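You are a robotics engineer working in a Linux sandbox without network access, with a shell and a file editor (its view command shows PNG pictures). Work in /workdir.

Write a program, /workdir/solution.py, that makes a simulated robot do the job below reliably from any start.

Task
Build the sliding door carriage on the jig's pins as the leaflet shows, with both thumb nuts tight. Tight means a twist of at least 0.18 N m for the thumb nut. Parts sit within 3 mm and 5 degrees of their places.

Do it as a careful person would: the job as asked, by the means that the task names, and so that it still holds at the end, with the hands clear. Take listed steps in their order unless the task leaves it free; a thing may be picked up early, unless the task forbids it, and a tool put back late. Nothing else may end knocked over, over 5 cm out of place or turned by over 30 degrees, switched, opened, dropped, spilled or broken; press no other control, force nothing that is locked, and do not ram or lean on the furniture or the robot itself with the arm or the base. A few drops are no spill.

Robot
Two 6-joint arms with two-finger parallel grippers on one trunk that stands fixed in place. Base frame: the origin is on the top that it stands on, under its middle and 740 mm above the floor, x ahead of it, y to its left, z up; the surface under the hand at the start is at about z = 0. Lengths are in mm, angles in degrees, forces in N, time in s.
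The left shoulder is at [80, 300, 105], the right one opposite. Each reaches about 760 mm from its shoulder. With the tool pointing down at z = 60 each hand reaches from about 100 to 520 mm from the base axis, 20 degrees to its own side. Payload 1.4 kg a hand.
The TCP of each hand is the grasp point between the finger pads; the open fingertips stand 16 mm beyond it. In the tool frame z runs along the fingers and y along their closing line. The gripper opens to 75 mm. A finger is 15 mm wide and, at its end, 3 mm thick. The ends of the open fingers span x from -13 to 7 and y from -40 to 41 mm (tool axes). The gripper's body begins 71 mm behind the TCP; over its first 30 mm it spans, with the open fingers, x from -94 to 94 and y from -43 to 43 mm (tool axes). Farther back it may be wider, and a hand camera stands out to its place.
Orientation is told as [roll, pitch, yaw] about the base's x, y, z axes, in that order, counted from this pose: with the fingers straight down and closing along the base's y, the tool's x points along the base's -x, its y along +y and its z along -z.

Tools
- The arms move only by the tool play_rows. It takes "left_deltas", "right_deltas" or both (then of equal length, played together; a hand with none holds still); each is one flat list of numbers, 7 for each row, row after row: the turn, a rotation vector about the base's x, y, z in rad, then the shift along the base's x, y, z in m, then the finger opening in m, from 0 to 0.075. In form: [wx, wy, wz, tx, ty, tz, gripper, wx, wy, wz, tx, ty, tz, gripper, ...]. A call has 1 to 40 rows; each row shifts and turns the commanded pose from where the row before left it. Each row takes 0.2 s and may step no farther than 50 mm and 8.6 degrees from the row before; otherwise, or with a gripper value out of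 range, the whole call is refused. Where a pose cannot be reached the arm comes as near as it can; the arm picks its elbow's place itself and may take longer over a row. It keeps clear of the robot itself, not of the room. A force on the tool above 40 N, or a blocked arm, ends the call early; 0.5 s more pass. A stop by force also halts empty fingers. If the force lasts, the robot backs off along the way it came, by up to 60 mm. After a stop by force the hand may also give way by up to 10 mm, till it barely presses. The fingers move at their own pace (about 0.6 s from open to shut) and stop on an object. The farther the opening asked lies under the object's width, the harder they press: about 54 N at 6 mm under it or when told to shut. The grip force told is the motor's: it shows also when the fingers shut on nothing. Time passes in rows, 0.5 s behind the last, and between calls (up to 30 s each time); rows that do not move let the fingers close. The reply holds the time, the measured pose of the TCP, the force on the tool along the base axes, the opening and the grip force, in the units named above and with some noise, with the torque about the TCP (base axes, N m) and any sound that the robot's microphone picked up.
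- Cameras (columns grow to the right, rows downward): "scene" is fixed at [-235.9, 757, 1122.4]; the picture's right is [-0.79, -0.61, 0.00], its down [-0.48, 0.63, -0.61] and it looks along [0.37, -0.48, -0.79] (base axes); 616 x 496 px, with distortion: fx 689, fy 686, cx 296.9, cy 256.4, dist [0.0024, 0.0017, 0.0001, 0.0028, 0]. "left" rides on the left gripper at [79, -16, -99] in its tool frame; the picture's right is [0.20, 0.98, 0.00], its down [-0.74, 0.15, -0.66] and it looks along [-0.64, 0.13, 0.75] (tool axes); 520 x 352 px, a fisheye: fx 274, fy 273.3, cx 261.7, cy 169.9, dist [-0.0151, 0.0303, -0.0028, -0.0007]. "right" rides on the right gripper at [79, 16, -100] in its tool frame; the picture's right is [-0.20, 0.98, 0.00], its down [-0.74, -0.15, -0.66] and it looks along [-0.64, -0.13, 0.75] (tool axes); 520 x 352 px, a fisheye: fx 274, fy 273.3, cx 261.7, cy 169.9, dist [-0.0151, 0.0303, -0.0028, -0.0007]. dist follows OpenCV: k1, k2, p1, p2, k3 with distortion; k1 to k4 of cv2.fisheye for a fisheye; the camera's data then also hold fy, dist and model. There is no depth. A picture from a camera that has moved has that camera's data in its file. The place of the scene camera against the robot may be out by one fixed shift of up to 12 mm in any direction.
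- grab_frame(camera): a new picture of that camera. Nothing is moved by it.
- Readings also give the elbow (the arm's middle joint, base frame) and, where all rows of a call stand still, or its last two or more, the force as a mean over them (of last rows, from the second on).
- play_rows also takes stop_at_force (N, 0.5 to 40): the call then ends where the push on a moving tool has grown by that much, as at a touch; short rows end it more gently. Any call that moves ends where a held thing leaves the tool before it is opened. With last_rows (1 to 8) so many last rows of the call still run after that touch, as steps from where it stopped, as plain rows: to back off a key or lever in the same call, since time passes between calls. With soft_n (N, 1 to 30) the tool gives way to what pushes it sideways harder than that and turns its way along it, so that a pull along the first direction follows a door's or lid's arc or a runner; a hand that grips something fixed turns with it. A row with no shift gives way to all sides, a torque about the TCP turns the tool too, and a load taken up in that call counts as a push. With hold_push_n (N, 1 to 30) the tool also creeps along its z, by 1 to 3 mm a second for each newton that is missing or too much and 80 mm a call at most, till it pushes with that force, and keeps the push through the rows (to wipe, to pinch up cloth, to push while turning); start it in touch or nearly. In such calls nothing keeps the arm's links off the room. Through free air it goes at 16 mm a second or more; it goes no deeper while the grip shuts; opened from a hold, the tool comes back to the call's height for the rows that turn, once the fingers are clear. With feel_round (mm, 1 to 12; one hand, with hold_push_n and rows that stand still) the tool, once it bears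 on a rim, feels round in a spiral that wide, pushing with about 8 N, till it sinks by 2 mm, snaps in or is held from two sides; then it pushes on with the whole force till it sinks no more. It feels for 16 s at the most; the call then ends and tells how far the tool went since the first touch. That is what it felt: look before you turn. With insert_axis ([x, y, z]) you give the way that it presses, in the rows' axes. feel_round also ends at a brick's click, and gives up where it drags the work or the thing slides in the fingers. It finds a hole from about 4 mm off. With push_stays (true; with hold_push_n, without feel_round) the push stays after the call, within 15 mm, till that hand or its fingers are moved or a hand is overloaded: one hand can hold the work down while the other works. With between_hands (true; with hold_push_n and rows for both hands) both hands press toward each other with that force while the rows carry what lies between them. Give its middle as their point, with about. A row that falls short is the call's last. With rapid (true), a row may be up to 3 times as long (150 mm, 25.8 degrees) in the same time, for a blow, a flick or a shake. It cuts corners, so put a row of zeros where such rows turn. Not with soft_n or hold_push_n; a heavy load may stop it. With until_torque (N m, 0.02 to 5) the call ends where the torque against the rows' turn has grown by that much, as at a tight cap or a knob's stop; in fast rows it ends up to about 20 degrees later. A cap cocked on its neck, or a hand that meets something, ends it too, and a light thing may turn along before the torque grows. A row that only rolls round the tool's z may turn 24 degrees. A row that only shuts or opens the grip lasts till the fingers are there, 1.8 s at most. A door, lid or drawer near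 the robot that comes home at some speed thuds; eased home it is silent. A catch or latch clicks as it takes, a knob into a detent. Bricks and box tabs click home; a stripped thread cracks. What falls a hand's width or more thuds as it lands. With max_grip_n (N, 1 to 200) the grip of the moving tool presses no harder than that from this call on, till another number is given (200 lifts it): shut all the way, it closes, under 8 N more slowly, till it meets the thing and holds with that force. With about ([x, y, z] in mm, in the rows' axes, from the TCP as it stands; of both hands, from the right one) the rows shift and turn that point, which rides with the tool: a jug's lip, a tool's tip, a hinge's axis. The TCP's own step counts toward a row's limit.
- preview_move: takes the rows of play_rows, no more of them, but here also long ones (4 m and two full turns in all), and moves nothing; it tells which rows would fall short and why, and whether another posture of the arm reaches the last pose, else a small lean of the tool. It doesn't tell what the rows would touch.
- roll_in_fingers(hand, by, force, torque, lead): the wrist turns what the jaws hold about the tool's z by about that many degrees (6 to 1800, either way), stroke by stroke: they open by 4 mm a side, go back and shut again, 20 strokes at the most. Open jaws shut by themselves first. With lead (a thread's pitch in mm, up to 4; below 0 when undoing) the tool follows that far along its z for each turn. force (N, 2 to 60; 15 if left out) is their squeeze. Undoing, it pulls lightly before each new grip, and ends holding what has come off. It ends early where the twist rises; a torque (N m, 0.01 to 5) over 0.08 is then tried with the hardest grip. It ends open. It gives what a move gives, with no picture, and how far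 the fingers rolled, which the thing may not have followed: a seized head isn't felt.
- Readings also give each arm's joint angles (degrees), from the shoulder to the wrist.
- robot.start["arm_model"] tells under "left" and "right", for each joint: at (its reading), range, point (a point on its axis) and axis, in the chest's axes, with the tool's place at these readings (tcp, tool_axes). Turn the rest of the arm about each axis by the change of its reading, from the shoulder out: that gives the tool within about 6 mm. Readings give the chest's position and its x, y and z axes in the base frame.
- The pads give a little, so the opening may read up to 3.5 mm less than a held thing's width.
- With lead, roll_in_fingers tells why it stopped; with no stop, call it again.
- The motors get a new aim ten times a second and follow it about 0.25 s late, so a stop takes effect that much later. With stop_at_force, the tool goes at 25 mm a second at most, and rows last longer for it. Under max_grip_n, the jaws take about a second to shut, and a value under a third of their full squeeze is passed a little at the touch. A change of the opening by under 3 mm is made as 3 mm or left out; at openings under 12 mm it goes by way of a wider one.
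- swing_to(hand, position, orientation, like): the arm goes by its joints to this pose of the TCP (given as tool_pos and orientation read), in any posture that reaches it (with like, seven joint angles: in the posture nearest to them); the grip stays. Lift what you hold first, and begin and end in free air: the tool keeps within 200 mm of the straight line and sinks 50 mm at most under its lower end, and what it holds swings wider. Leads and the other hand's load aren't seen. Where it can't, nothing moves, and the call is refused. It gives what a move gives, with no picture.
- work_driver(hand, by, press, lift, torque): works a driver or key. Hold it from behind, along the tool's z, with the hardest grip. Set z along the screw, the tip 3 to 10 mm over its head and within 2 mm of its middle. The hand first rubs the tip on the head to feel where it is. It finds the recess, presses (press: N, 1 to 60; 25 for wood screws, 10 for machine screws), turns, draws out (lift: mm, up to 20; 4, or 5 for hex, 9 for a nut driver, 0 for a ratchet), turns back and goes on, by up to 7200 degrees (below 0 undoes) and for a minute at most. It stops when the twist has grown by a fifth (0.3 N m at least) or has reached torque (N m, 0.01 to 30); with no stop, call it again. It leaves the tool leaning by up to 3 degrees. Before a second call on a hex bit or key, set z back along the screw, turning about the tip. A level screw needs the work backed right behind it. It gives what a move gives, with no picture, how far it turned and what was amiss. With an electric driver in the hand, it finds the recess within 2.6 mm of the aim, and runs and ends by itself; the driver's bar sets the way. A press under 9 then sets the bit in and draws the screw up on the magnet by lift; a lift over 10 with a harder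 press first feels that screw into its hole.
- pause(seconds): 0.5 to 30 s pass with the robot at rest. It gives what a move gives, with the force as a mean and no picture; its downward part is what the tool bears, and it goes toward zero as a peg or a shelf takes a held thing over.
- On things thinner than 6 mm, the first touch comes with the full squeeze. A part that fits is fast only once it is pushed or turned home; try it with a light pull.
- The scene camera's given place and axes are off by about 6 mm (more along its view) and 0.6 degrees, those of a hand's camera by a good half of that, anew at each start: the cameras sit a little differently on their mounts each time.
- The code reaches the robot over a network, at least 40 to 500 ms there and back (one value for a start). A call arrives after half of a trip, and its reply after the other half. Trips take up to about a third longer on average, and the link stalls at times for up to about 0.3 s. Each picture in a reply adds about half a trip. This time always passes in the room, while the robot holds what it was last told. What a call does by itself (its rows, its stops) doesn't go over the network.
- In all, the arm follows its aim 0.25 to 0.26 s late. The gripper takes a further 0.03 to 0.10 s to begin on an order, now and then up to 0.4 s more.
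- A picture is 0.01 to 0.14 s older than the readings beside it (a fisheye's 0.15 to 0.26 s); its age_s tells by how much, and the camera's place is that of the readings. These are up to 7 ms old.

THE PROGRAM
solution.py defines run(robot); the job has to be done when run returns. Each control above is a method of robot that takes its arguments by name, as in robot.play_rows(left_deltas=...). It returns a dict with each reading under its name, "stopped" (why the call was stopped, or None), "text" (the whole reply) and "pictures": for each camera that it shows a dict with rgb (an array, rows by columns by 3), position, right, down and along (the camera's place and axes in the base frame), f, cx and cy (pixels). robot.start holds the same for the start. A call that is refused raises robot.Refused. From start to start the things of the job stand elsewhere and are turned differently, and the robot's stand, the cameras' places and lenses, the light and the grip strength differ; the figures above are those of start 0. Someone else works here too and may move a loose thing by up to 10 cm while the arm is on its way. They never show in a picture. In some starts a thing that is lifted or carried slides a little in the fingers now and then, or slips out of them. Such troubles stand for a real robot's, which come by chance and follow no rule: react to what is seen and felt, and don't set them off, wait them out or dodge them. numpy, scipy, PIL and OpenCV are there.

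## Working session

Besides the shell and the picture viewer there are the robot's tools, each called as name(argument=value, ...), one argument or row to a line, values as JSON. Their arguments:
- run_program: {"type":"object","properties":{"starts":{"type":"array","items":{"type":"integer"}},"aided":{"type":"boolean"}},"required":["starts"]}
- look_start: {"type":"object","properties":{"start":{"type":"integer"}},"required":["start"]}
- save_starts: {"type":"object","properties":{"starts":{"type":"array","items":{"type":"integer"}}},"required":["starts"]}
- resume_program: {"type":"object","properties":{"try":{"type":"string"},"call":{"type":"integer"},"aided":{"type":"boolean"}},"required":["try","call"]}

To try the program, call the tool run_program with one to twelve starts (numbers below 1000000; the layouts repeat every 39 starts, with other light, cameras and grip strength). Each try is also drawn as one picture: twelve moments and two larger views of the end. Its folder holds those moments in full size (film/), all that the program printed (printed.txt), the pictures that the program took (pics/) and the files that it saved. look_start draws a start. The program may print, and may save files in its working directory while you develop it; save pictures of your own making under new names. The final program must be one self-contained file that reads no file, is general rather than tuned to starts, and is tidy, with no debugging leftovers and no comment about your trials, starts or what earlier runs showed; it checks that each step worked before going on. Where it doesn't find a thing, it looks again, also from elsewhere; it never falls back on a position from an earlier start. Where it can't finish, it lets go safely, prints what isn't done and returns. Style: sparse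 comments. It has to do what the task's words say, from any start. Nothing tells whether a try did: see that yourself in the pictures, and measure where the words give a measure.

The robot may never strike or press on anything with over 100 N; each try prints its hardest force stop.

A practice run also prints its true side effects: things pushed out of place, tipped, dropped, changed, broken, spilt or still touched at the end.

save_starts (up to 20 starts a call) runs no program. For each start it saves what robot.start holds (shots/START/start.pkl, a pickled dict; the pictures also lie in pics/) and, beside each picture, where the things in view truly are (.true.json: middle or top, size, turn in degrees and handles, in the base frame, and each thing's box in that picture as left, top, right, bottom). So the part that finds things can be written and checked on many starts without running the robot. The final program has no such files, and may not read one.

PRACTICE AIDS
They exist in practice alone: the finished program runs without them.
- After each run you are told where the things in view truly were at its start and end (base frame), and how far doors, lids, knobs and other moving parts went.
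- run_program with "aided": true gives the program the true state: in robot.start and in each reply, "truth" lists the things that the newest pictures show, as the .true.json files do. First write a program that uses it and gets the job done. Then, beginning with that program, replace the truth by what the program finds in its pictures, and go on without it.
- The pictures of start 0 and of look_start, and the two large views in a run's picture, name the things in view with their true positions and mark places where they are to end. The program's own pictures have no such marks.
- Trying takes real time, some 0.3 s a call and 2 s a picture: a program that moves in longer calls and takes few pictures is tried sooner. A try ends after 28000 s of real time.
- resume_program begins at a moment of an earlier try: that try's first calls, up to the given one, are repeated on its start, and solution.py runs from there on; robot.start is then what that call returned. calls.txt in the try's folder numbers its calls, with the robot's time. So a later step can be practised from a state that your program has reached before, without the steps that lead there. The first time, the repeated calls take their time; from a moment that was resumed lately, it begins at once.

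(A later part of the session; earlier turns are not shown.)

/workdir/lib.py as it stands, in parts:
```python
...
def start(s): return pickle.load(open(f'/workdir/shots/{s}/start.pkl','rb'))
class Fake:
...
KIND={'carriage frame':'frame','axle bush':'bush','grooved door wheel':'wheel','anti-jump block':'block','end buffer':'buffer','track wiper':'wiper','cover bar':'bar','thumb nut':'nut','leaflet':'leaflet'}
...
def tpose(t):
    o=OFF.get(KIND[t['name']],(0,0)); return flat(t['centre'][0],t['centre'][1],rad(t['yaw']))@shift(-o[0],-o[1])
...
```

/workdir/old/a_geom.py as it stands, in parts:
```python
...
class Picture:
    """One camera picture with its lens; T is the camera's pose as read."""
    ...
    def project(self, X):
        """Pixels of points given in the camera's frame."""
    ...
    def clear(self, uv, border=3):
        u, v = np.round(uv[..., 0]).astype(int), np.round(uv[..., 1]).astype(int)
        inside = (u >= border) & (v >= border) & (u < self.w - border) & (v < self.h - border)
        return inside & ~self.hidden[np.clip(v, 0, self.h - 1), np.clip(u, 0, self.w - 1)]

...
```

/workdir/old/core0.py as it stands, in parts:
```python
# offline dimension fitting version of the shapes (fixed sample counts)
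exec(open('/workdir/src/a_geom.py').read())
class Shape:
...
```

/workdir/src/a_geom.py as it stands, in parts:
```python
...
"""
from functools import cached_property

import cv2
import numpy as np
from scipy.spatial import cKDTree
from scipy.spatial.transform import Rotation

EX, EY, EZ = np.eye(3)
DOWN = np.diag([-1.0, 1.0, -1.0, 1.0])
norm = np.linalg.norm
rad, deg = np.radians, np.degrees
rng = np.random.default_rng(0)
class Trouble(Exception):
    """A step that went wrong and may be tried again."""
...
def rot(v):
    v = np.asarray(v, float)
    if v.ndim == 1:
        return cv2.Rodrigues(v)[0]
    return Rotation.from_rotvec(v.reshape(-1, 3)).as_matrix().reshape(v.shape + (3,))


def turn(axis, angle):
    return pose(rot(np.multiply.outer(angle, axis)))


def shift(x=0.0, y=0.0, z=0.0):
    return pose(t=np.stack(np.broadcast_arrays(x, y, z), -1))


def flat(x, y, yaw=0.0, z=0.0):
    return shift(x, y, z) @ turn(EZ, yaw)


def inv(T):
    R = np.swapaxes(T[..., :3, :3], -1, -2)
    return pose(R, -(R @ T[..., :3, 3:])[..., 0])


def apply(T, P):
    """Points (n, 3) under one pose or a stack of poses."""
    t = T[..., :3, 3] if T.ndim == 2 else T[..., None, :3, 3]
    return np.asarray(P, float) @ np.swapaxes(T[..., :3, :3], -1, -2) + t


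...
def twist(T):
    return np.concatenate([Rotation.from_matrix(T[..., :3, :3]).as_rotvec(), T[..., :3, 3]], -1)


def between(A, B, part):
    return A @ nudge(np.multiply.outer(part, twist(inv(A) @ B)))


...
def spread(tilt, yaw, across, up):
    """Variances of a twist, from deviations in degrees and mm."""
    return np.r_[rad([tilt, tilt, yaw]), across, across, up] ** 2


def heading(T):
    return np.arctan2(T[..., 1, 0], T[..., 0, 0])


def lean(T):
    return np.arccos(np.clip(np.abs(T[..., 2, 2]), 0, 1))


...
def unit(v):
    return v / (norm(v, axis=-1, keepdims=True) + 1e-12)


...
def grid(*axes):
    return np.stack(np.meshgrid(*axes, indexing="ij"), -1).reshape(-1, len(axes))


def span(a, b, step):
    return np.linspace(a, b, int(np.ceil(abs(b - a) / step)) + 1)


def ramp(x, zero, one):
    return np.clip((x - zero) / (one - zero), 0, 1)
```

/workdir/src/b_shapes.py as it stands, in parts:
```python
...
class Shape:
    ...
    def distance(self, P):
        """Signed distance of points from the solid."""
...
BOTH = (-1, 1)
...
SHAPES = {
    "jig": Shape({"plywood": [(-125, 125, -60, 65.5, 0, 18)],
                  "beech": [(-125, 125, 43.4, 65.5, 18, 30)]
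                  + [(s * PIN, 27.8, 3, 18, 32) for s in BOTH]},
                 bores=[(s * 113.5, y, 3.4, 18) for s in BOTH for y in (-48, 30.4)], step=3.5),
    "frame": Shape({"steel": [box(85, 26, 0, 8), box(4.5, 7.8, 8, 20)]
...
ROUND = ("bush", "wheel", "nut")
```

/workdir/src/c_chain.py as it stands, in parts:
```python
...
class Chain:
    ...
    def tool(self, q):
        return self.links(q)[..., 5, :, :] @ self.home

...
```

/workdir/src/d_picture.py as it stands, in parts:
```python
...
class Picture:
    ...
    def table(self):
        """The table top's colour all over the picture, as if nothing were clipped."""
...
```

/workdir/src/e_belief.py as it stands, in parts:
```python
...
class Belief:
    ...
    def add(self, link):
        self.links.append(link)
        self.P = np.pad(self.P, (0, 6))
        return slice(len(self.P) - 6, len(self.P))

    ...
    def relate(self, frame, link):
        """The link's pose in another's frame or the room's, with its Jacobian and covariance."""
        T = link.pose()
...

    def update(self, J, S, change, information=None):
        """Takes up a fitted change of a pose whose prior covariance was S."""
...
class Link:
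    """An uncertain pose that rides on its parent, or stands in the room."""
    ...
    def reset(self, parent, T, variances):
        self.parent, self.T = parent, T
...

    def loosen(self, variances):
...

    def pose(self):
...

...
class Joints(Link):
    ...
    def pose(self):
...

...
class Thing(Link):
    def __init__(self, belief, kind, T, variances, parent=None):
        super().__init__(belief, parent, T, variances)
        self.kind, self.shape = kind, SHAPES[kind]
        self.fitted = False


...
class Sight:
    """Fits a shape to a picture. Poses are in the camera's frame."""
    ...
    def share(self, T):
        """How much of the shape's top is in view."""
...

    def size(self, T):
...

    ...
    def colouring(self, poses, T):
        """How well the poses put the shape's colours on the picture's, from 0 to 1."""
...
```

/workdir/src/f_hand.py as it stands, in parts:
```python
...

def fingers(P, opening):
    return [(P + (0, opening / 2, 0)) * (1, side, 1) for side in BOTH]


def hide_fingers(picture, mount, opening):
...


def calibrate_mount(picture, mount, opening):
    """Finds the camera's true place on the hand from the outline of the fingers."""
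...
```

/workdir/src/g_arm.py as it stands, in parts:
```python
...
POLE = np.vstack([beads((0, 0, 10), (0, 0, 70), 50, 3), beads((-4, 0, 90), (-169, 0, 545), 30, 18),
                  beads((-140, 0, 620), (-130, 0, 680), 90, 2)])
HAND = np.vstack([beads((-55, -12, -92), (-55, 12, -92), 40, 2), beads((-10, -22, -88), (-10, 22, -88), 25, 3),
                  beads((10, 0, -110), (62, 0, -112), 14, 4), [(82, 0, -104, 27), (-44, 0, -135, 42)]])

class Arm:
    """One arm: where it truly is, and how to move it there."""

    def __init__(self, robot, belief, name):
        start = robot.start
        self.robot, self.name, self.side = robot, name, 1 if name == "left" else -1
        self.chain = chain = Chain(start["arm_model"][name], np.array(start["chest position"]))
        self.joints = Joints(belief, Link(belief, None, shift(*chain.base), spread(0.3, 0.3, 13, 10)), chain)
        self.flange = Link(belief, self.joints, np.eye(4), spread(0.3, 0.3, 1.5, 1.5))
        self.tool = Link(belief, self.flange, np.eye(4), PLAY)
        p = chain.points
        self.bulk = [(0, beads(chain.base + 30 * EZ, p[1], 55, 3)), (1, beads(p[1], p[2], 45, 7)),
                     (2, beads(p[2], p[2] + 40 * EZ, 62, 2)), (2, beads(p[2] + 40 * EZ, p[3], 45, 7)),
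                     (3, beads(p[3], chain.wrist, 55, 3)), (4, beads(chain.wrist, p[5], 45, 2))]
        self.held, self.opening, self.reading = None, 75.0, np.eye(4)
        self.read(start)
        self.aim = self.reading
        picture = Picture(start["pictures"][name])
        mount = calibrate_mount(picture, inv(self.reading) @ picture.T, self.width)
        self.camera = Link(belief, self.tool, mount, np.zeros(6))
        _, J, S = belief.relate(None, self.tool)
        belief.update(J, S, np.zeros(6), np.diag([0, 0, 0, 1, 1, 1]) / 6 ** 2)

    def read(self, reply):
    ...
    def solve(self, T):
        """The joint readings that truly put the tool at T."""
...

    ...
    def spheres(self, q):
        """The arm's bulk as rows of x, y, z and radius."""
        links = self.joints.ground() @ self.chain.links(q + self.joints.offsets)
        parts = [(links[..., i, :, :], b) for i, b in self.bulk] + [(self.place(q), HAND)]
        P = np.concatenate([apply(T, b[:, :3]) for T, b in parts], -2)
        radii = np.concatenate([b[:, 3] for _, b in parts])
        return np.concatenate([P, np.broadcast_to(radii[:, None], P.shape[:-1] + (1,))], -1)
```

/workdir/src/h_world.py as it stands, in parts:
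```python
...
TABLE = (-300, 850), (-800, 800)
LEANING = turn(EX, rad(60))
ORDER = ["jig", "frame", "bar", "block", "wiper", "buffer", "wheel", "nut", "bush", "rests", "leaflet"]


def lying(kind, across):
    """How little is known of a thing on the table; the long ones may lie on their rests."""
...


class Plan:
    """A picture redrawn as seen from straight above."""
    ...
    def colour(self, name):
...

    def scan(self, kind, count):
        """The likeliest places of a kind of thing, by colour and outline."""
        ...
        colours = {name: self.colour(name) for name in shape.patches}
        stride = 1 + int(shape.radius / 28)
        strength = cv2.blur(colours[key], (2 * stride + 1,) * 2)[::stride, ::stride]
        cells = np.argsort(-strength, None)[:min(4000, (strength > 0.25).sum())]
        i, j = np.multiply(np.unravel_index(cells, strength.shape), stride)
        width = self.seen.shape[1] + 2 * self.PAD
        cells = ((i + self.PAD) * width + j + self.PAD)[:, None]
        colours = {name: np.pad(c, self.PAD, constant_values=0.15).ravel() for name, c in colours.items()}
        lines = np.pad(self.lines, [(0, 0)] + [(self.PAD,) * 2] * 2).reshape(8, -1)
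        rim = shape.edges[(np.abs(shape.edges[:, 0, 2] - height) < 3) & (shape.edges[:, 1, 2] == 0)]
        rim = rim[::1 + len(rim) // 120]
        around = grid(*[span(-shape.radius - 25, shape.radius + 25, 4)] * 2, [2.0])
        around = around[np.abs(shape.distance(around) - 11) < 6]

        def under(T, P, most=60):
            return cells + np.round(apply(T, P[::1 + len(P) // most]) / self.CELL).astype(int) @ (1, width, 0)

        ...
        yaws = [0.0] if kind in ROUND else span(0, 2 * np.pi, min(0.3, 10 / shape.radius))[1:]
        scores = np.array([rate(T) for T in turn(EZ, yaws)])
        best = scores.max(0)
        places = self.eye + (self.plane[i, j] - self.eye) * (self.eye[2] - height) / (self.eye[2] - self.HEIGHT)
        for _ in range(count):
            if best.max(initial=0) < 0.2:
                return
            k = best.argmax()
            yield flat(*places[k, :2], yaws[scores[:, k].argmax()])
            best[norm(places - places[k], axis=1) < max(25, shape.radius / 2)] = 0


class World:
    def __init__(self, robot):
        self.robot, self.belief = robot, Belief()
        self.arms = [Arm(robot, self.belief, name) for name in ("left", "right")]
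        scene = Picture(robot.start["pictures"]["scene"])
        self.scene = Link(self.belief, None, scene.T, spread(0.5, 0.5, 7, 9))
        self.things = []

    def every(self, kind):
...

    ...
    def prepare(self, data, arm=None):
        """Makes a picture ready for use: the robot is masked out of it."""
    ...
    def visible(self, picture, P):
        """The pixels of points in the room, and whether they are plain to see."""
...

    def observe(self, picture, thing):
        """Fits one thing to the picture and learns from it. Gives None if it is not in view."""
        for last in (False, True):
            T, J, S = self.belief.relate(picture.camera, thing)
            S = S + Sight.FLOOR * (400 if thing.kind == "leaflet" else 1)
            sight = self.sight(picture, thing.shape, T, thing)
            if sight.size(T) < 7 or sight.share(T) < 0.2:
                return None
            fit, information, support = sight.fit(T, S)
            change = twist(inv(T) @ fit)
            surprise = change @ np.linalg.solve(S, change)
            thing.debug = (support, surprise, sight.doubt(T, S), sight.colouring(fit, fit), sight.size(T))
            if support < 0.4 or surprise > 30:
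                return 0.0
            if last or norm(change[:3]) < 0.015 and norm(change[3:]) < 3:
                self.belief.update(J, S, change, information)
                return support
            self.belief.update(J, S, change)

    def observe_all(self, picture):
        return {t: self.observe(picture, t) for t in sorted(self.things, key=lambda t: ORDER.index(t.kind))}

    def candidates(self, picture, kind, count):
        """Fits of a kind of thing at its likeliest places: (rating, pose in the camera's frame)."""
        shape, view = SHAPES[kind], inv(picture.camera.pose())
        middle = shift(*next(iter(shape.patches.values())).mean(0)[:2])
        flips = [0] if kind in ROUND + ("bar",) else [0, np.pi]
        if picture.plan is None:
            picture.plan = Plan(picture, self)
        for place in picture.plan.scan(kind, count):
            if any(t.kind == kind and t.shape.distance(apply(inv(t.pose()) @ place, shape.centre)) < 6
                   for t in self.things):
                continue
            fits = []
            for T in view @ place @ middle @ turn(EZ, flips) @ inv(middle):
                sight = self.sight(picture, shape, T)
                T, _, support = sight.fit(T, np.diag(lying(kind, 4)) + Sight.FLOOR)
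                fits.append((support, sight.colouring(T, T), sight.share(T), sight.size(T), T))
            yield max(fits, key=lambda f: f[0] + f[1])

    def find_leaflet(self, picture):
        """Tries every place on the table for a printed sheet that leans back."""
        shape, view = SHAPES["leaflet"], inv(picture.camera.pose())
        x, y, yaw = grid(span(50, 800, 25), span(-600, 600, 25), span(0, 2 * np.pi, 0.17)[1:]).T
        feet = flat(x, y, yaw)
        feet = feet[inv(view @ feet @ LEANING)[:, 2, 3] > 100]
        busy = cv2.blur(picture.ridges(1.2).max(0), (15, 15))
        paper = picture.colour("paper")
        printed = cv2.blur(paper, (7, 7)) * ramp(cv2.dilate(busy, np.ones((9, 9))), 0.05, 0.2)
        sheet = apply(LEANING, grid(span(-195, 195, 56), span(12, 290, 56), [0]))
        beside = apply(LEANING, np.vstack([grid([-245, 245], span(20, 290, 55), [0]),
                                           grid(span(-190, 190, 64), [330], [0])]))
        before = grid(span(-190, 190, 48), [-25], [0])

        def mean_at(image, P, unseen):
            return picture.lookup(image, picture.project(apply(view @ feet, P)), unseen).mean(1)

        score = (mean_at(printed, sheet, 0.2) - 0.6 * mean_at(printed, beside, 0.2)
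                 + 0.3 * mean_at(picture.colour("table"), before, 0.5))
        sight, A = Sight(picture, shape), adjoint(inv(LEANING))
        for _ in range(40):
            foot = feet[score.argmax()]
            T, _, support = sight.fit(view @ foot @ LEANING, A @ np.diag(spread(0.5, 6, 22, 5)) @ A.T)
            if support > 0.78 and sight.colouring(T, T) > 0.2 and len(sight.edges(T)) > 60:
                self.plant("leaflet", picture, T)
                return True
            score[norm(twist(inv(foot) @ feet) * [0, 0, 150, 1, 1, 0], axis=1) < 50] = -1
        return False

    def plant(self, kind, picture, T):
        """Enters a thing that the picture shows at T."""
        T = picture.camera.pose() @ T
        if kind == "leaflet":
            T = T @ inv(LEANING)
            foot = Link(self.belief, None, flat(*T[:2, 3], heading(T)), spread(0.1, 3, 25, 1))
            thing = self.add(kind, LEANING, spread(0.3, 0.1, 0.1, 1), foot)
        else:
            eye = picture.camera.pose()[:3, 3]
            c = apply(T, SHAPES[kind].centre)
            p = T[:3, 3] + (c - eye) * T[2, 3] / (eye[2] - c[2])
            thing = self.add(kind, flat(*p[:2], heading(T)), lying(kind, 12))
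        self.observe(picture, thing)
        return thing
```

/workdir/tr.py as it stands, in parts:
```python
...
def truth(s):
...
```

```bash
cd /workdir; python3 - <<'E'
s=open('src/a_geom.py').read()
s=s.replace("from scipy.spatial import cKDTree\n","from scipy.spatial import cKDTree\nfrom scipy.spatial.distance import cdist\n")
s=s.replace('''def between(A''','''def difference(A, B):
    """The turn and shift from pose A to pose B, in the room's axes."""
    R = B[..., :3, :3] @ np.swapaxes(A[..., :3, :3], -1, -2)
    return np.concatenate([Rotation.from_matrix(R).as_rotvec(), B[..., :3, 3] - A[..., :3, 3]], -1)


def between(A''')
s+='''def thin(rows, most):
    return rows[::1 + len(rows) // most]


def densify(points, step):
    return np.vstack([points[:1]] + [np.linspace(a, b, int(np.abs(b - a).max() / step) + 2)[1:]
                                     for a, b in zip(points, points[1:])])


'''
open('src/a_geom.py','w').write(s)

s=open('src/f_hand.py').read()
s=s.replace('''def fingers(P, opening):
    return [(P + (0, opening / 2, 0)) * (1, side, 1) for side in BOTH]
''','''FINGER = np.array([(x, y, z) for z in np.r_[span(16, -11, 5), span(-21, -68, 12)]
                   for x in span(5.5, 0.89 * z - 21, 5 if z > -12 else 12)
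                   for y in (0, np.interp(z, (-51, -11, 16), (24, 7.5, 3)))])


def fingers(P, opening):
    return [(P + np.multiply.outer(opening, [EY / 2])) * (1, side, 1) for side in BOTH]
''')
open('src/f_hand.py','w').write(s)

s=open('src/g_arm.py').read()
s=s.replace('''class Arm:''','''def balls(P, radii=0.0):
    return np.concatenate([P, np.broadcast_to(np.reshape(radii, (-1, 1)), P.shape[:-1] + (1,))], -1)


def finger_balls(T, opening):
    return balls(apply(T, np.concatenate(fingers(FINGER, opening), -2)))


def lowest(B):
    return (B[..., 2] - B[..., 3]).min(-1)


class Arm:''')
a=s.index('        P = np.concatenate([apply(T, b[:, :3])')
s=s[:a]+'''        return np.concatenate([balls(apply(T, b[:, :3]), b[:, 3]) for T, b in parts], -2)

    def hand(self, q):
        """The same for the hand alone, with its fingers and what they hold."""
        T = self.place(q)
        parts = [balls(apply(T, HAND[:, :3]), HAND[:, 3]), finger_balls(T, self.width)[..., ::3, :]]
        if self.held:
            parts.append(balls(apply(T @ self.held.T, thin(self.held.shape.skin, 150))))
        return np.concatenate(parts, -2)

    def posture(self, swing, out, up, tilt=0.0, yaw=0.0):
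        """Joint readings for a tool that far out and up, leaning outward by tilt."""
        return self.solve(shift(*self.chain.base) @ turn(EZ, swing) @ shift(out, 0, up)
                          @ turn(EY, -rad(tilt)) @ turn(EZ, rad(yaw)) @ DOWN)

    def bearing(self, p):
        d = p[..., :2] - self.chain.base[:2]
        return np.arctan2(d[..., 1], d[..., 0]), norm(d, axis=-1)

    def strain(self, T, rise):
        """How awkward the tool poses are, with a straight way up from them; inf out of reach."""
        q = self.solve(T)
        room = np.minimum(self.room(q), self.room(self.solve(shift(z=rise) @ T)))
        return np.where(room > 1.5, ramp(room, 9, 1.5) + 0.07 * q[..., 5] ** 2, np.inf)

    def rows(self, poses):
        path = np.concatenate([[self.aim], poses])
        steps = difference(path[:-1], path[1:]) / (1, 1, 1, 1000, 1000, 1000)
        return np.c_[steps, np.full(len(steps), self.opening / 1000)]

    def allows(self, path):
        """Whether the robot would follow these postures."""
        rows = self.rows(self.chain.tool(thin(path[::-1], 20)[::-1]))
        return "short" not in self.robot.preview_move(**{self.name + "_deltas": rows.ravel().tolist()})["text"]

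    def play(self, poses, **options):
        """Sends the aim through poses; gives why it was stopped, if it was."""
        rows = self.rows(poses)
        for first in range(0, len(rows), 40):
            deltas = {self.name + "_deltas": rows[first:first + 40].ravel().tolist()}
            reply = self.robot.play_rows(**deltas, **options)
            self.read(reply)
            if reply["stopped"] or "out of reach" in reply["text"]:
                self.aim = self.reading
                return reply["stopped"] or "out of reach"
        self.aim = poses[-1]

    def move(self, poses):
        if reason := self.play(poses):
            raise Trouble(f"the {self.name} arm was stopped: {reason}")

    def glide(self, postures, pace=1.0):
        """Follows postures from the present one, starting and ending gently."""
        q = densify(np.vstack([self.chain.solve(self.aim), postures]), 0.03)
        T = self.chain.tool(q)
        steps = difference(T[:-1], T[1:])
        way = np.r_[0, np.cumsum(np.maximum(norm(steps[:, :3], axis=1) / 0.14, norm(steps[:, 3:], axis=1) / 45))]
        t = np.linspace(0, 1, int(1.5 * way[-1] / pace) + 4)[1:]
        at = np.r_[t * t * (3 - 2 * t), 1] * way[-1]
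        self.move(self.chain.tool(np.transpose([np.interp(at, way, joint) for joint in q.T])))
        self.aim = between(self.aim, self.reading, 0.4)

    def toward(self, T, stride=8.0):
        """Aims that move the tool by as much as it is away from T; a slight turn is left out."""
        way = difference(self.reading, self.chain.tool(self.solve(T)))
        way[:3] *= norm(way[:3]) > rad(0.9)
        count = int(max(norm(way[:3]) / 0.05, norm(way[3:]) / stride)) + 1
        steps = np.outer(np.arange(1, count + 1) / count, way)
        return pose(rot(steps[:, :3]) @ self.aim[:3, :3], self.aim[:3, 3] + steps[:, 3:])

    def descend(self, T, tolerance):
        """Closes in on T from above, in ever shorter steps that each correct the last."""
        for _ in range(12):
            miss = difference(self.pose(), T)
            height, aside = -miss[5], norm(miss[3:5])
            if height < 0.7 and aside < tolerance and norm(miss[:3]) < rad(1.5):
                return
            rest = 0 if height < 4 else min(height, max(0.25 * height, 2 * aside))
            self.move(self.toward(shift(z=min(height, 0) + rest) @ T))

    def grip(self, opening):
        self.opening = opening
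        self.move([self.aim] * 2)


'''
open('src/g_arm.py','w').write(s)

s=open('src/e_belief.py').read()
s=s.replace("self.fitted = False","self.fitted, self.doubts = False, 0")
open('src/e_belief.py','w').write(s)

s=open('src/h_world.py').read()
a=s.index('    def observe(self'); b=s.index('    def find_leaflet')
s=s[:a]+'''    def observe(self, picture, thing):
        """Fits one thing to the picture and learns from it. Gives None if it is not in view."""
        for last in (False, True):
            T, J, S = self.belief.relate(picture.camera, thing)
            S = S + Sight.FLOOR * (400 if thing.kind == "leaflet" else 1)
            sight = self.sight(picture, thing.shape, T, thing)
            if sight.size(T) < 7 or sight.share(T) < 0.2:
                return None
            fit, information, support = sight.fit(T, S)
            change = twist(inv(T) @ fit)
            if support < 0.4 or change @ np.linalg.solve(S, change) > 30 or sight.colouring(fit, fit) < 0.15:
                thing.doubts += sight.size(T) > 10 and sight.share(T) > 0.6
                return 0.0
            if last or norm(change[:3]) < 0.015 and norm(change[3:]) < 3:
                self.belief.update(J, S, change, information)
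                thing.doubts = 0
                return support
            self.belief.update(J, S, change)

    def look(self, arm=None, data=None):
        """Takes a picture, checks what is known against it and searches it for what is missing."""
        camera = arm.name if arm else "scene"
        picture = self.prepare(data or self.robot.grab_frame(camera=camera)["pictures"][camera], arm)
        self.seen = {}
        for thing in sorted(self.things, key=lambda t: ORDER.index(t.kind)):
            self.seen[thing] = self.observe(picture, thing)
            if self.seen[thing] == 0 and thing.kind == "jig":
                picture.camera.parent.loosen(spread(1, 1, 3, 3)) if arm else None
                self.seen[thing] = self.observe(picture, thing)
        for thing in self.loose():
            twin = any(t is not thing and norm(difference(t.pose(), thing.pose())[3:]) < 15
                       for t in self.every(thing.kind))
            if thing.doubts > 1 or twin:
                self.forget(thing)
        self.discover(picture)
        self.unseen *= 1 - 0.8 * self.visible(picture, self.cells)[1] * self.sharpness(picture, picture.camera.pose())
        return picture

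    def sharpness(self, picture, eye):
        """How well a camera there would make out a small part at each place on the table."""
        return ramp(picture.f[0] / norm(self.cells - eye[..., None, :3, 3], axis=-1), 0.4, 0.75)

    def forget(self, thing):
        self.things.remove(thing)
        near = norm(self.cells - thing.pose()[:3, 3], axis=1)
        self.unseen = np.maximum(self.unseen, 6 * np.exp(-(near / 110) ** 2))

    def missing(self, kind):
        return PARTS[kind][0] - len(self.every(kind))

    def discover(self, picture):
        if not self.every("leaflet"):
            self.find_leaflet(picture)
        for kind in [k for k in PARTS if self.missing(k)]:
            picture.plan = picture.plan or Plan(picture, self)
            view = inv(picture.camera.pose())
            fits = [self.either_way(picture, kind, view @ place)
                    for place in picture.plan.scan(kind, self.missing(kind) + 2) if self.vacant(kind, place)]
            for rating, T in sorted(fits, key=lambda f: -f[0])[:self.missing(kind)]:
                if rating > PARTS[kind][1]:
                    self.plant(kind, picture, T)

    def vacant(self, kind, place):
        """Whether no known thing accounts for what shows at this place."""
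        return all(t.shape.distance(apply(inv(t.pose()) @ place, SHAPES[kind].centre))
                   > (15 if t.kind == kind else -2) for t in self.things if t.kind != "rests")

    def either_way(self, picture, kind, T, skip=None):
        """Rating and pose of the better fit of a thing at about T, as it is or turned round."""
        shape, fits = SHAPES[kind], []
        middle = shift(*next(iter(shape.patches.values())).mean(0)[:2])
        for T in T @ middle @ turn(EZ, [0] if kind in ROUND + ("bar",) else [0, np.pi]) @ inv(middle):
            sight = self.sight(picture, shape, T, skip)
            T, _, support = sight.fit(T, np.diag(lying(kind, 4)) + Sight.FLOOR)
            whole = ramp(sight.share(T), 0.1, 0.5 if kind == "jig" else 0.75)
            fits.append(((support + sight.colouring(T, T)) * (0.5 + 0.5 * whole), T))
        return max(fits, key=lambda f: f[0])

'''+s[b:]
s=s.replace('''        self.things = []
''','''        self.things, self.seen = [], {}
        self.cells = grid(*(span(lo, hi, 35) for lo, hi in TABLE), [10.0])
        self.unseen = self.likely()

    def likely(self):
        """For each place on the table, how likely a part lies there."""
        out = np.min([arm.bearing(self.cells)[1] for arm in self.arms], 0)
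        return ramp(out, 50, 120) * ramp(out, 780, 450) * (0.1 + 0.9 * ramp(self.cells[:, 0], 0, 150))

    def loose(self, kind=None):
        return [t for t in self.things if kind in (None, t.kind) and t.parent is None and t.kind != "jig"]
''')
s=s.replace('''ORDER = ["jig", "frame", "bar", "block", "wiper", "buffer", "wheel", "nut", "bush", "rests", "leaflet"]
''','''# How many there are of each kind, and the rating from which a fit is believed.
PARTS = {"jig": (1, 1.35), "frame": (1, 1.55), "bar": (1, 1.62), "block": (1, 1.55), "wiper": (1, 1.25),
         "buffer": (1, 1.4), "wheel": (2, 1.55), "nut": (2, 1.25), "bush": (2, 1.0)}
ORDER = [*PARTS, "rests", "leaflet"]
''')
s=s.replace('''            yield flat(*places[k, :2], yaws[scores[:, k].argmax()])
''','''            T = turn(EZ, yaws[scores[:, k].argmax()])
            if table[under(T, around)[k]].mean() > 0.25:
                yield shift(*places[k, :2]) @ T
''')
s=s.replace('''        lines = np.pad(self.lines''','''        table = np.pad(self.colour("table"), self.PAD, constant_values=0.15).ravel()
        lines = np.pad(self.lines''')
s=s.replace('''        self.observe(picture, thing)
        return thing
''','''        self.seen[thing] = self.observe(picture, thing)
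        if kind == "jig":
            self.add("rests", np.eye(4), spread(0, 2, 6, 0), thing)
''')
open('src/h_world.py','w').write(s)
E
cat > src/i_motion.py <<'E'
# ---------------------------------------------------------------- getting about

CRUISE = 80.0
TUCKED = [(200, 145, 0, 0), (170, 145, 0, 90), (170, 145, 0, -90), (280, 260, 45, 0)]
VANTAGES = [(170, 145, 0, 0), (190, 145, 0, 70), (190, 145, 0, -70), (340, 160, 15, 0), (450, 150, 30, 0)]


def apart(A, B):
    """For each set of balls in A, the least gap to the balls B."""
    gaps = cdist(A[..., :3].reshape(-1, 3), B[:, :3]) - B[:, 3]
    return (gaps.min(1).reshape(A.shape[:-1]) - A[..., 3]).min(-1)


class Motion(World):
    def __init__(self, robot):
        super().__init__(robot)
        self.parked = set()

    def other(self, arm):
        return self.arms[arm is self.arms[0]]

    def gap(self, B, skip=None):
        """For each set of balls, the least gap to the things, up to 30 mm."""
        gaps = np.full(B.shape[:-1], 30.0)
        for thing in self.things:
            if thing is not skip:
                P, skin = apply(inv(thing.pose()), B[..., :3]), thing.shape.skin
                out = np.maximum(skin.min(0) - P, P - skin.max(0))
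                near = np.maximum(np.maximum(out[..., 0], out[..., 1]), out[..., 2]) < B[..., 3] + 30
                gaps[near] = np.minimum(gaps[near], thing.shape.distance(P[near]) - B[..., 3][near])
        return gaps.min(-1)

    def self_gap(self, arm, q, other=True):
        """The least gap to the pole, the arm's own root and, if asked, the other arm."""
        spheres, hand = arm.spheres(q), arm.hand(q)
        moving = np.concatenate([spheres[:, 3:-len(HAND)], hand], 1)
        own = [apart(h, s[:10]) for h, s in zip(hand, spheres)]
        gaps = np.minimum(own, apart(moving, POLE) - 10)
        if other:
            o = self.other(arm)
            gaps = np.minimum(gaps, apart(moving, np.vstack([o.spheres(o.joints.read), o.hand(o.joints.read)])) - 25)
        return gaps

    def ladder(self, arm, T, top=CRUISE):
        """Postures from T straight up to a height, leaning outward where the reach needs it."""
        axis = unit(np.cross(T[:3, 3] - arm.chain.base, EZ))
        rungs, tilts = [arm.solve(T)], rad(span(0, 45, 3))
        while (missing := top - lowest(arm.hand(rungs[-1]))) > 0.5 and len(rungs) < 12:
            T = shift(z=min(missing, 15)) @ T
            q = arm.solve(pose(rot(np.outer(tilts, axis)) @ T[:3, :3], T[:3, 3]))
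            first = (arm.room(q) > 1.5).argmax()
            rungs.append(q[first])
            tilts = tilts[first:]
        return np.array(rungs)

    def is_clear(self, arm, postures):
        """Whether the way through these postures is no tighter than is safe, or than its ends."""
        path = densify(postures, 0.04)
        hand = arm.hand(path)
        own = self.self_gap(arm, path)
        things = self.gap(np.concatenate([arm.spheres(path)[:, 3:], hand], 1), arm.held)
        for gaps, safe in ((things, 18), (own, 12), (lowest(hand), CRUISE - 12), (arm.room(path), 1)):
            ends = np.minimum(gaps[0] + np.arange(len(path)) / 2, gaps[-1] + np.arange(len(path))[::-1] / 2)
            if (gaps < np.minimum(safe, ends - 3)).any():
                return False
        return things[-1] > 3 and own[-1] > 0 and (own.min() > 55 or arm.allows(path))

    def route(self, arm, down):
        """A clear way from where the arm is to the top of a ladder and down it, or None."""
        near = norm(difference(arm.pose(), arm.place(down[-1]))[3:5]) < 40
        if near and self.is_clear(arm, np.array([arm.joints.read, down[-1]])):
            return down[-1:]
        up = self.ladder(arm, arm.pose())
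        swings = [arm.bearing(arm.place(q)[:3, 3])[0] for q in (up[-1], down[0])]
        detours = [[]]
        for tuck in TUCKED:
            a, b = (arm.posture(swing, *tuck) for swing in swings)
            detours += [[a], [b], [a, b]]
        for via in detours:
            if self.is_clear(arm, np.array([up[-1], *via, down[0]])):
                return np.vstack([up[1:], *via, down])

    def travel(self, arm, T, opening=None):
        """Takes the tool to T by way of the cruising height."""
        self.park(self.other(arm))
        self.parked.discard(arm)
        way = self.route(arm, self.ladder(arm, T)[::-1])
        if way is None:
            raise Trouble(f"no clear way for the {arm.name} arm")
        if opening is not None:
            arm.opening = opening
        arm.glide(way, 0.7 if arm.held else 1.0)

    def rise(self, arm, top=CRUISE):
        rungs = self.ladder(arm, arm.pose(), top)[1:]
        if len(rungs):
            arm.glide(rungs, 0.4)

    def park(self, arm):
        """Draws an arm in and swings it out of the other's way."""
        if arm not in self.parked:
            ways = (self.route(arm, arm.posture(arm.side * rad(swing), *tuck)[None])
                    for swing in (70, 40, 10, -20) for tuck in TUCKED[:2])
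            way = next((w for w in ways if w is not None), None)
            if way is not None:
                arm.glide(way)
            self.parked.add(arm)

    def survey(self):
        """Finds the leaflet and the jig, learns the arms' errors from the jig and looks for the parts."""
        self.look(data=self.robot.start["pictures"]["scene"])
        for arm in self.arms:
            arm.opening = 0.0
            arm.glide([arm.posture(arm.bearing(arm.pose()[:3, 3])[0], *TUCKED[0])])
        for arm in [None, *self.arms]:
            if not self.every("leaflet"):
                self.look(arm)
        for arm in self.arms:
            self.park(arm)
        self.look()
        if not self.search(["jig"], 20):
            raise Trouble("the jig is not to be seen")
        for arm in sorted(self.arms, key=lambda a: a in self.parked):
            self.calibrate(arm)
        self.search(PARTS, 14)

    def calibrate(self, arm):
        for back, up, tilt, yaw in ((70, 140, 12, 0), (20, 115, 15, 50), (20, 115, 15, -50)):
            swing, out = arm.bearing(self.every("jig")[0].pose()[:3, 3])
            q = arm.posture(swing, min(out, 500) - back, up, tilt + 10 * ramp(out, 420, 480), yaw)
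            with suppress(Trouble):
                self.travel(arm, arm.place(q))
                self.look(arm)

    def search(self, kinds, most):
        """Looks where the table has been seen least, until all of these kinds are found."""
        views = [(arm, arm.posture(swing, *vantage)) for arm in self.arms
                 for swing in rad(span(-140, 140, 20)) for vantage in VANTAGES]
        views = [(arm, q) for arm, q in views if arm.room(q) > 2]
        sharp = []
        for arm, q in views:
            eye = arm.place(q) @ arm.camera.T
            sharp.append(self.sharpness(arm.lens, eye) * arm.lens.clear(arm.lens.project(apply(inv(eye), self.cells))))
        sharp = np.array(sharp)
        while most and any(map(self.missing, kinds)):
            effort = [1 + np.abs(q - arm.joints.read).max() / 4 + 0.5 * (arm in self.parked) for arm, q in views]
            gain = sharp @ self.unseen / effort
            if gain.max() == 0:
                break
            arm, q = views[best := gain.argmax()]
            with suppress(Trouble):
                if self.gap(arm.spheres(q)) > 25 and self.self_gap(arm, q[None], False) > 10:
                    self.travel(arm, arm.place(q), 0.0)
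                    self.look(arm)
                    self.unseen *= 1 - 0.3 * sharp[best]
                    most -= 1
                    if most % 5 == 0:
                        self.look()
            sharp[best] = 0
        return not any(map(self.missing, kinds))


E
cat > src/j_plan.py <<'E'
# ---------------------------------------------------------------- choosing grasps

# Closing direction (0 is along y), middle, width, fingertip height and dislike, in the part's frame.
GRIPS = {
    "frame": [(0, 0, 0, 52, 2, 0)],
    "bush": [(0, 0, 0, 14, 5, 0)],
    "wheel": [(0, 0, 0, 44, 2, 0)],
    "block": [(90, 0, 0, 26, 7, 0), (0, 0, -9, 54, 3, 0.3)],
    "wiper": [(0, 0.5, 0, 34, 7, 0), (0, 4, 0, 34, 8, 0.2), (90, -6.5, 0, 31, 6, 0.5)],
    "buffer": [(0, 1.5, 0, 34, 6, 0), (90, 8.5, 0, 35, 4, 0.5)],
    "bar": [(0, 0, 0, 7.6, 7, 0), (90, 0, 0, 36, 7, 0.5)],
    "nut": [(0, 0, 0, 28, 3, 0)],
}
TILTS = rad([-24, -12, 0, 8, 16, 23, 29, 35, 40, 45])
FINGER_GAPS = np.array([[8.0], [5], [3], [2]])
# How high above its seat a part first meets its peg, and where it is free of all around it.
HEIGHTS = {"frame": (14, 24), "bush": (36, 43), "wheel": (16, 40), "block": (12, 25), "wiper": (12, 25),
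           "buffer": (12, 25), "bar": (17, 25), "nut": (12, 20)}


def symmetries(kind):
    return turn(EZ, span(0, 2 * np.pi, 0.27 if kind in ROUND else np.pi if kind == "bar" else 7)[1:])


def grasps(kind):
    """Tool poses in the part's frame, with their widths and costs."""
    flips = [0] if kind in ROUND + ("bar",) else [0, 180]
    rows = [(flat(x, y, rad(angle + flip), tip + 6 * abs(np.sin(tilt))) @ turn(EY, -tilt) @ DOWN @ shift(1, 0, -16),
             width, dislike + (tilt / 0.5) ** 2 * (8 if kind == "nut" else 1 + (tilt < 0)))
            for angle, x, y, width, tip, dislike in GRIPS[kind] for flip in flips for tilt in TILTS]
    return [np.array(column) for column in zip(*rows)]


Choice = namedtuple("Choice", "cost arm thing grasp width opening seat")
Seat = namedtuple("Seat", "parent T")


def where(seat):
    return seat.parent.pose() @ seat.T if seat.parent else seat.T


class Planner(Motion):
    def rate(self, arm, T, widths, rise, skip=None):
        """The cost of having the tool at each pose around a part, and the best opening there."""
        cost, opening = arm.strain(T, rise), np.zeros(T.shape[:-2])
        ok = np.isfinite(cost)
        if ok.any():
            T, q = T[ok], arm.solve(T[ok])
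            trials = np.minimum(np.broadcast_to(widths, ok.shape)[ok] + 2 * FINGER_GAPS, 75)
            gaps = np.minimum([self.gap(finger_balls(shift(z=3) @ T, o), skip) for o in trials], FINGER_GAPS)
            opening[ok] = trials[gaps.argmax(0), np.arange(len(T))]
            spheres = arm.spheres(q)[:, 3:]
            bulk = np.min([self.gap(spheres, skip), lowest(spheres), self.self_gap(arm, q, False)], 0)
            free = (self.gap(finger_balls(T, opening[ok]), skip) > 0.7) & (gaps.max(0) > 1) & (bulk > 3)
            cost[ok] += np.where(free, 2 * ramp(gaps.max(0), 5, 1) ** 2 + 1.5 * ramp(bulk, 20, 3) ** 2, np.inf)
        return cost, opening

    def choices(self, kind, seats):
        """Ways to take a loose part to one of the seats, or to a better place on the table; best first."""
        (G, widths, costs), turns = grasps(kind), symmetries(kind)
        turned, picks, choices = turns[:, None] @ G, [], []
        for arm in self.arms:
            for thing in self.loose(kind):
                cost, opening = self.rate(arm, thing.pose() @ turned, widths, 12)
                cost += 0.15 * norm(arm.solve(thing.pose() @ turned) - arm.joints.read, axis=-1) ** 0.5
                for failed in thing.failures:
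                    cost += 1.5 * (norm(twist(inv(failed) @ turned) * [50, 50, 50, 1, 1, 1], axis=-1) < 15)
                picks.append((arm, thing, cost + costs, opening))
        placing = {arm: np.array([self.rate(arm, where(seat) @ turned, widths, HEIGHTS[kind][1])[0].min(0)
                                  for seat in seats]) for arm in self.arms}

        def offer(targets, costs_there):
            for arm, thing, cost, opening in picks:
                there = costs_there[arm]
                for g in np.flatnonzero(np.isfinite(cost.min(0) + there.min(0))):
                    s, k = cost[:, g].argmin(), there[:, g].argmin()
                    choices.append(Choice(cost[s, g] + there[k, g], arm, thing, turned[s, g],
                                          widths[g], opening[s, g], targets[k]))

        offer(seats, placing)
        if min([c.cost for c in choices], default=np.inf) > 2 and len(spots := self.spots(kind)):
            reach = {arm: arm.strain(spots[:, None, None] @ turned, 30).min(1) for arm in self.arms}
            onward = np.min([(reach[arm] + costs + placing[arm].min(0)).min(1) for arm in self.arms], 0)
            offer([Seat(None, T) for T in spots], {arm: reach[arm] + onward[:, None] + 1 for arm in self.arms})
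        return sorted(choices, key=lambda c: c.cost)

    def spots(self, kind):
        """Free places on the table where a part can be set down to be gripped anew."""
        yaws = [0.0] if kind in ROUND else span(0, np.pi * (1 if kind == "bar" else 2), 0.53)[1:]
        T = flat(*grid(span(150, 430, 28), span(-420, 420, 28), yaws).T)
        out = np.min([arm.bearing(T[:, :3, 3])[1] for arm in self.arms], 0)
        T = T[(out > 230) & (out < 450)]
        B = balls(apply(T, thin(SHAPES[kind].skin, 40)), 8)
        gaps = np.minimum(self.gap(B), apart(B, POLE) - 60)
        T = T[gaps >= min(30, max(gaps.max() - 8, 8))]
        return T[np.argsort(np.abs(T[:, 1, 3]) * rng.random(len(T)))[:60 if kind in ROUND else 240]]


E
python3 - <<'E'
s=open('/workdir/src/a_geom.py').read()
s=s.replace("from functools import cached_property\n","from collections import namedtuple\nfrom contextlib import suppress\nfrom functools import cached_property\n")
s=s.replace('''    return np.concatenate([Rotation.from_matrix(T[..., :3, :3]).as_rotvec(), T[..., :3, 3]], -1)
''','''    turns = Rotation.from_matrix(T[..., :3, :3].reshape(-1, 3, 3)).as_rotvec()
    return np.concatenate([turns.reshape(T.shape[:-2] + (3,)), T[..., :3, 3]], -1)
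''')
s=s.replace('''    return np.concatenate([Rotation.from_matrix(R).as_rotvec(), B[..., :3, 3] - A[..., :3, 3]], -1)
''','''    return twist(pose(R, B[..., :3, 3] - A[..., :3, 3]))
''')
open('/workdir/src/a_geom.py','w').write(s)
s=open('/workdir/src/e_belief.py').read()
s=s.replace("self.fitted, self.doubts = False, 0","self.doubts, self.failures = 0, []")
open('/workdir/src/e_belief.py','w').write(s)
s=open('/workdir/src/g_arm.py').read()
s=s.replace('''        picture = Picture(start["pictures"][name])
        mount = calibrate_mount(picture, inv(self.reading) @ picture.T, self.width)
''','''        self.lens = Picture(start["pictures"][name])
        mount = calibrate_mount(self.lens, inv(self.reading) @ self.lens.T, self.width)
        hide_fingers(self.lens, mount, 0)
''')
open('/workdir/src/g_arm.py','w').write(s)
E
cat > t15.py <<'E'
from lib import *
J=pickle.load(open('jigs.pkl','rb'))
SE={'frame':[None],'bush':[(-43,8),(43,8)],'wheel':[(-43,11),(43,11)],'block':[(0,8)],'wiper':[(-77,8)],'buffer':[(77,8)],'bar':[(0,27)],'nut':[(-43,32),(43,32)]}
def setup(s,C=Planner):
    w=C(Fake(s))
    for t in truth(s):
        if t['name'] in KIND:
            k=KIND[t['name']]
            if k=='leaflet': w.add(k,LEANING,np.zeros(6),Link(w.belief,None,tpose(t),np.zeros(6))); lf=tpose(t)
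            else: w.add(k,shift(z=max(0,t['centre'][2]-SHAPES[k].centre[2]) if k in('frame','bar') else 0)@tpose(t),np.zeros(6))
    j=J[s] if s not in(11,13,30,34) else flat(*apply(lf,[0,-160,0])[:2],-np.pi/2)
    jig=w.add('jig',flat(*j[:2,3],heading(j)),np.zeros(6)); w.add('rests',np.eye(4),np.zeros(6),jig)
    return w,jig
if __name__=='__main__':
  for s in map(int,sys.argv[1:]):
    w,jig=setup(s); out=[]; t0=time.time(); fr=None
    for kind,L in SE.items():
        seats=[Seat(jig,shift(0,-11.2,18))] if kind=='frame' else [Seat(fr,shift(x,0,z)) for x,z in L]; n=0
        while seats and n<6:
            n+=1
            c=w.choices(kind,seats) if w.loose(kind) else []
            if not c:
                out.append('!!'+kind.upper()); 
                if not w.loose(kind): break
                th=w.loose(kind)[0]; se=seats[0]
            else:
                c=c[0]; th,se=c.thing,c.seat
                if c.cost>1.5 or not se.parent: out.append('%s%s %s t%.0f c%.1f'%('' if se.parent else 'relay ',kind,c.arm.name[0],deg(lean(c.grasp)),c.cost))
            th.reset(se.parent,se.T,np.zeros(6)); seats=[x for x in seats if x is not se]
            if kind=='frame': fr=th
    print(s,'%.0fs'%(time.time()-t0),'; '.join(out),flush=True)
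E
export OMP_NUM_THREADS=1 OPENBLAS_NUM_THREADS=1; timeout 500 python3 -m cProfile -s tottime t15.py 0 1 | head -24
```

```text
0 5s bush l t40 c2.2; relay block r t16 c1.9
1 5s relay frame l t0 c1.4; relay block r t0 c1.7; relay wiper l t12 c1.8
         1980457 function calls (1957963 primitive calls) in 10.958 seconds

   Ordered by: internal time

   ncalls  tottime  percall  cumtime  percall filename:lineno(function)
   134031    3.521    0.000    3.521    0.000 {method 'reduce' of 'numpy.ufunc' objects}
      671    2.504    0.004    8.672    0.013 <string>:1259(gap)
    12301    1.462    0.000    1.478    0.000 <string>:59(apply)
     9464    1.036    0.000    4.484    0.000 <string>:216(distance)
    24833    0.169    0.000    1.047    0.000 _linalg.py:2623(norm)
      682    0.159    0.000    0.164    0.000 <string>:762(fingers)
     7166    0.155    0.000    0.155    0.000 {built-in method scipy.spatial._distance_pybind.cdist_euclidean}
      112    0.114    0.001    0.184    0.002 <string>:422(project)
    12422    0.112    0.000    0.120    0.000 shape_base.py:380(stack)
    64/61    0.094    0.001    0.099    0.002 {built-in method _imp.create_dynamic}
      455    0.088    0.000    0.160    0.000 <string>:333(solve)
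     2336    0.074    0.000    0.107    0.000 <string>:811(balls)
     7166    0.065    0.000    0.369    0.000 <string>:1245(apart)
    17206    0.048    0.000    0.106    0.000 _methods.py:117(_mean)
        4    0.046    0.011    0.064    0.016 <string>:457(lookup)
    15803    0.044    0.000    0.102    0.000 <string>:28(pose)
    10815    0.040    0.000    0.125    0.000 <string>:54(inv)
```

```bash
cd /workdir; export OMP_NUM_THREADS=1 OPENBLAS_NUM_THREADS=1; (timeout 550 python3 t15.py $(seq 2 20) > o1.txt 2>&1 & timeout 550 python3 t15.py $(seq 21 38) > o2.txt 2>&1; wait); cat o1.txt o2.txt
```

```text
2 4s 
3 5s relay frame r t8 c2.0
4 4s 
5 5s relay frame l t0 c1.7
6 5s nut r t12 c1.9
7 5s 
8 5s block r t16 c1.7; nut l t12 c2.0
9 5s block r t16 c1.5
10 4s nut l t16 c3.7; !!NUT
11 5s !!BUSH; block r t16 c1.8; relay wiper l t24 c3.0
12 5s !!FRAME; relay block r t0 c1.6; nut l t16 c2.8
13 5s bush r t29 c1.7; !!WHEEL; relay block r t0 c1.7; relay buffer r t0 c1.4
14 5s buffer r t35 c3.6
15 6s relay frame l t0 c1.4; !!BUSH
16 4s bush l t35 c1.7; relay wiper l t0 c1.5
17 5s relay wheel r t0 c1.1; relay nut r t0 c1.2
18 5s frame l t16 c1.8; relay wheel r t0 c1.1
19 4s 
20 6s relay frame l t0 c1.5; relay wiper l t0 c1.3; relay buffer r t0 c1.7
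21 5s relay wiper l t8 c1.5
22 5s relay frame l t12 c1.9; !!BUSH; relay wiper l t8 c1.6
23 5s relay frame l t0 c1.6; buffer l t23 c1.9
24 5s !!WIPER
25 5s bush l t35 c1.7; wheel r t35 c1.7; relay buffer r t0 c1.2
26 6s 
27 5s relay wiper r t35 c2.9; relay buffer r t0 c1.4
28 5s relay wiper l t0 c1.9
29 4s 
30 5s wheel l t23 c1.7; block r t8 c1.5; nut l t0 c1.7
31 5s relay block r t0 c1.6; relay buffer r t0 c1.4
32 6s relay frame l t24 c3.2; block r t8 c1.6; relay wiper l t23 c2.2
33 6s wiper l t29 c1.6
Traceback (most recent call last):
  File "/workdir/t15.py", line 16, in <module>
    w,jig=setup(s); out=[]; t0=time.time(); fr=None
          ~~~~~^^^
  File "/workdir/t15.py", line 11, in setup
    j=J[s] if s not in(11,13,30,34) else flat(*apply(lf,[0,-160,0])[:2],-np.pi/2)
                                                     ^^
UnboundLocalError: cannot access local variable 'lf' where it is not associated with a value
```

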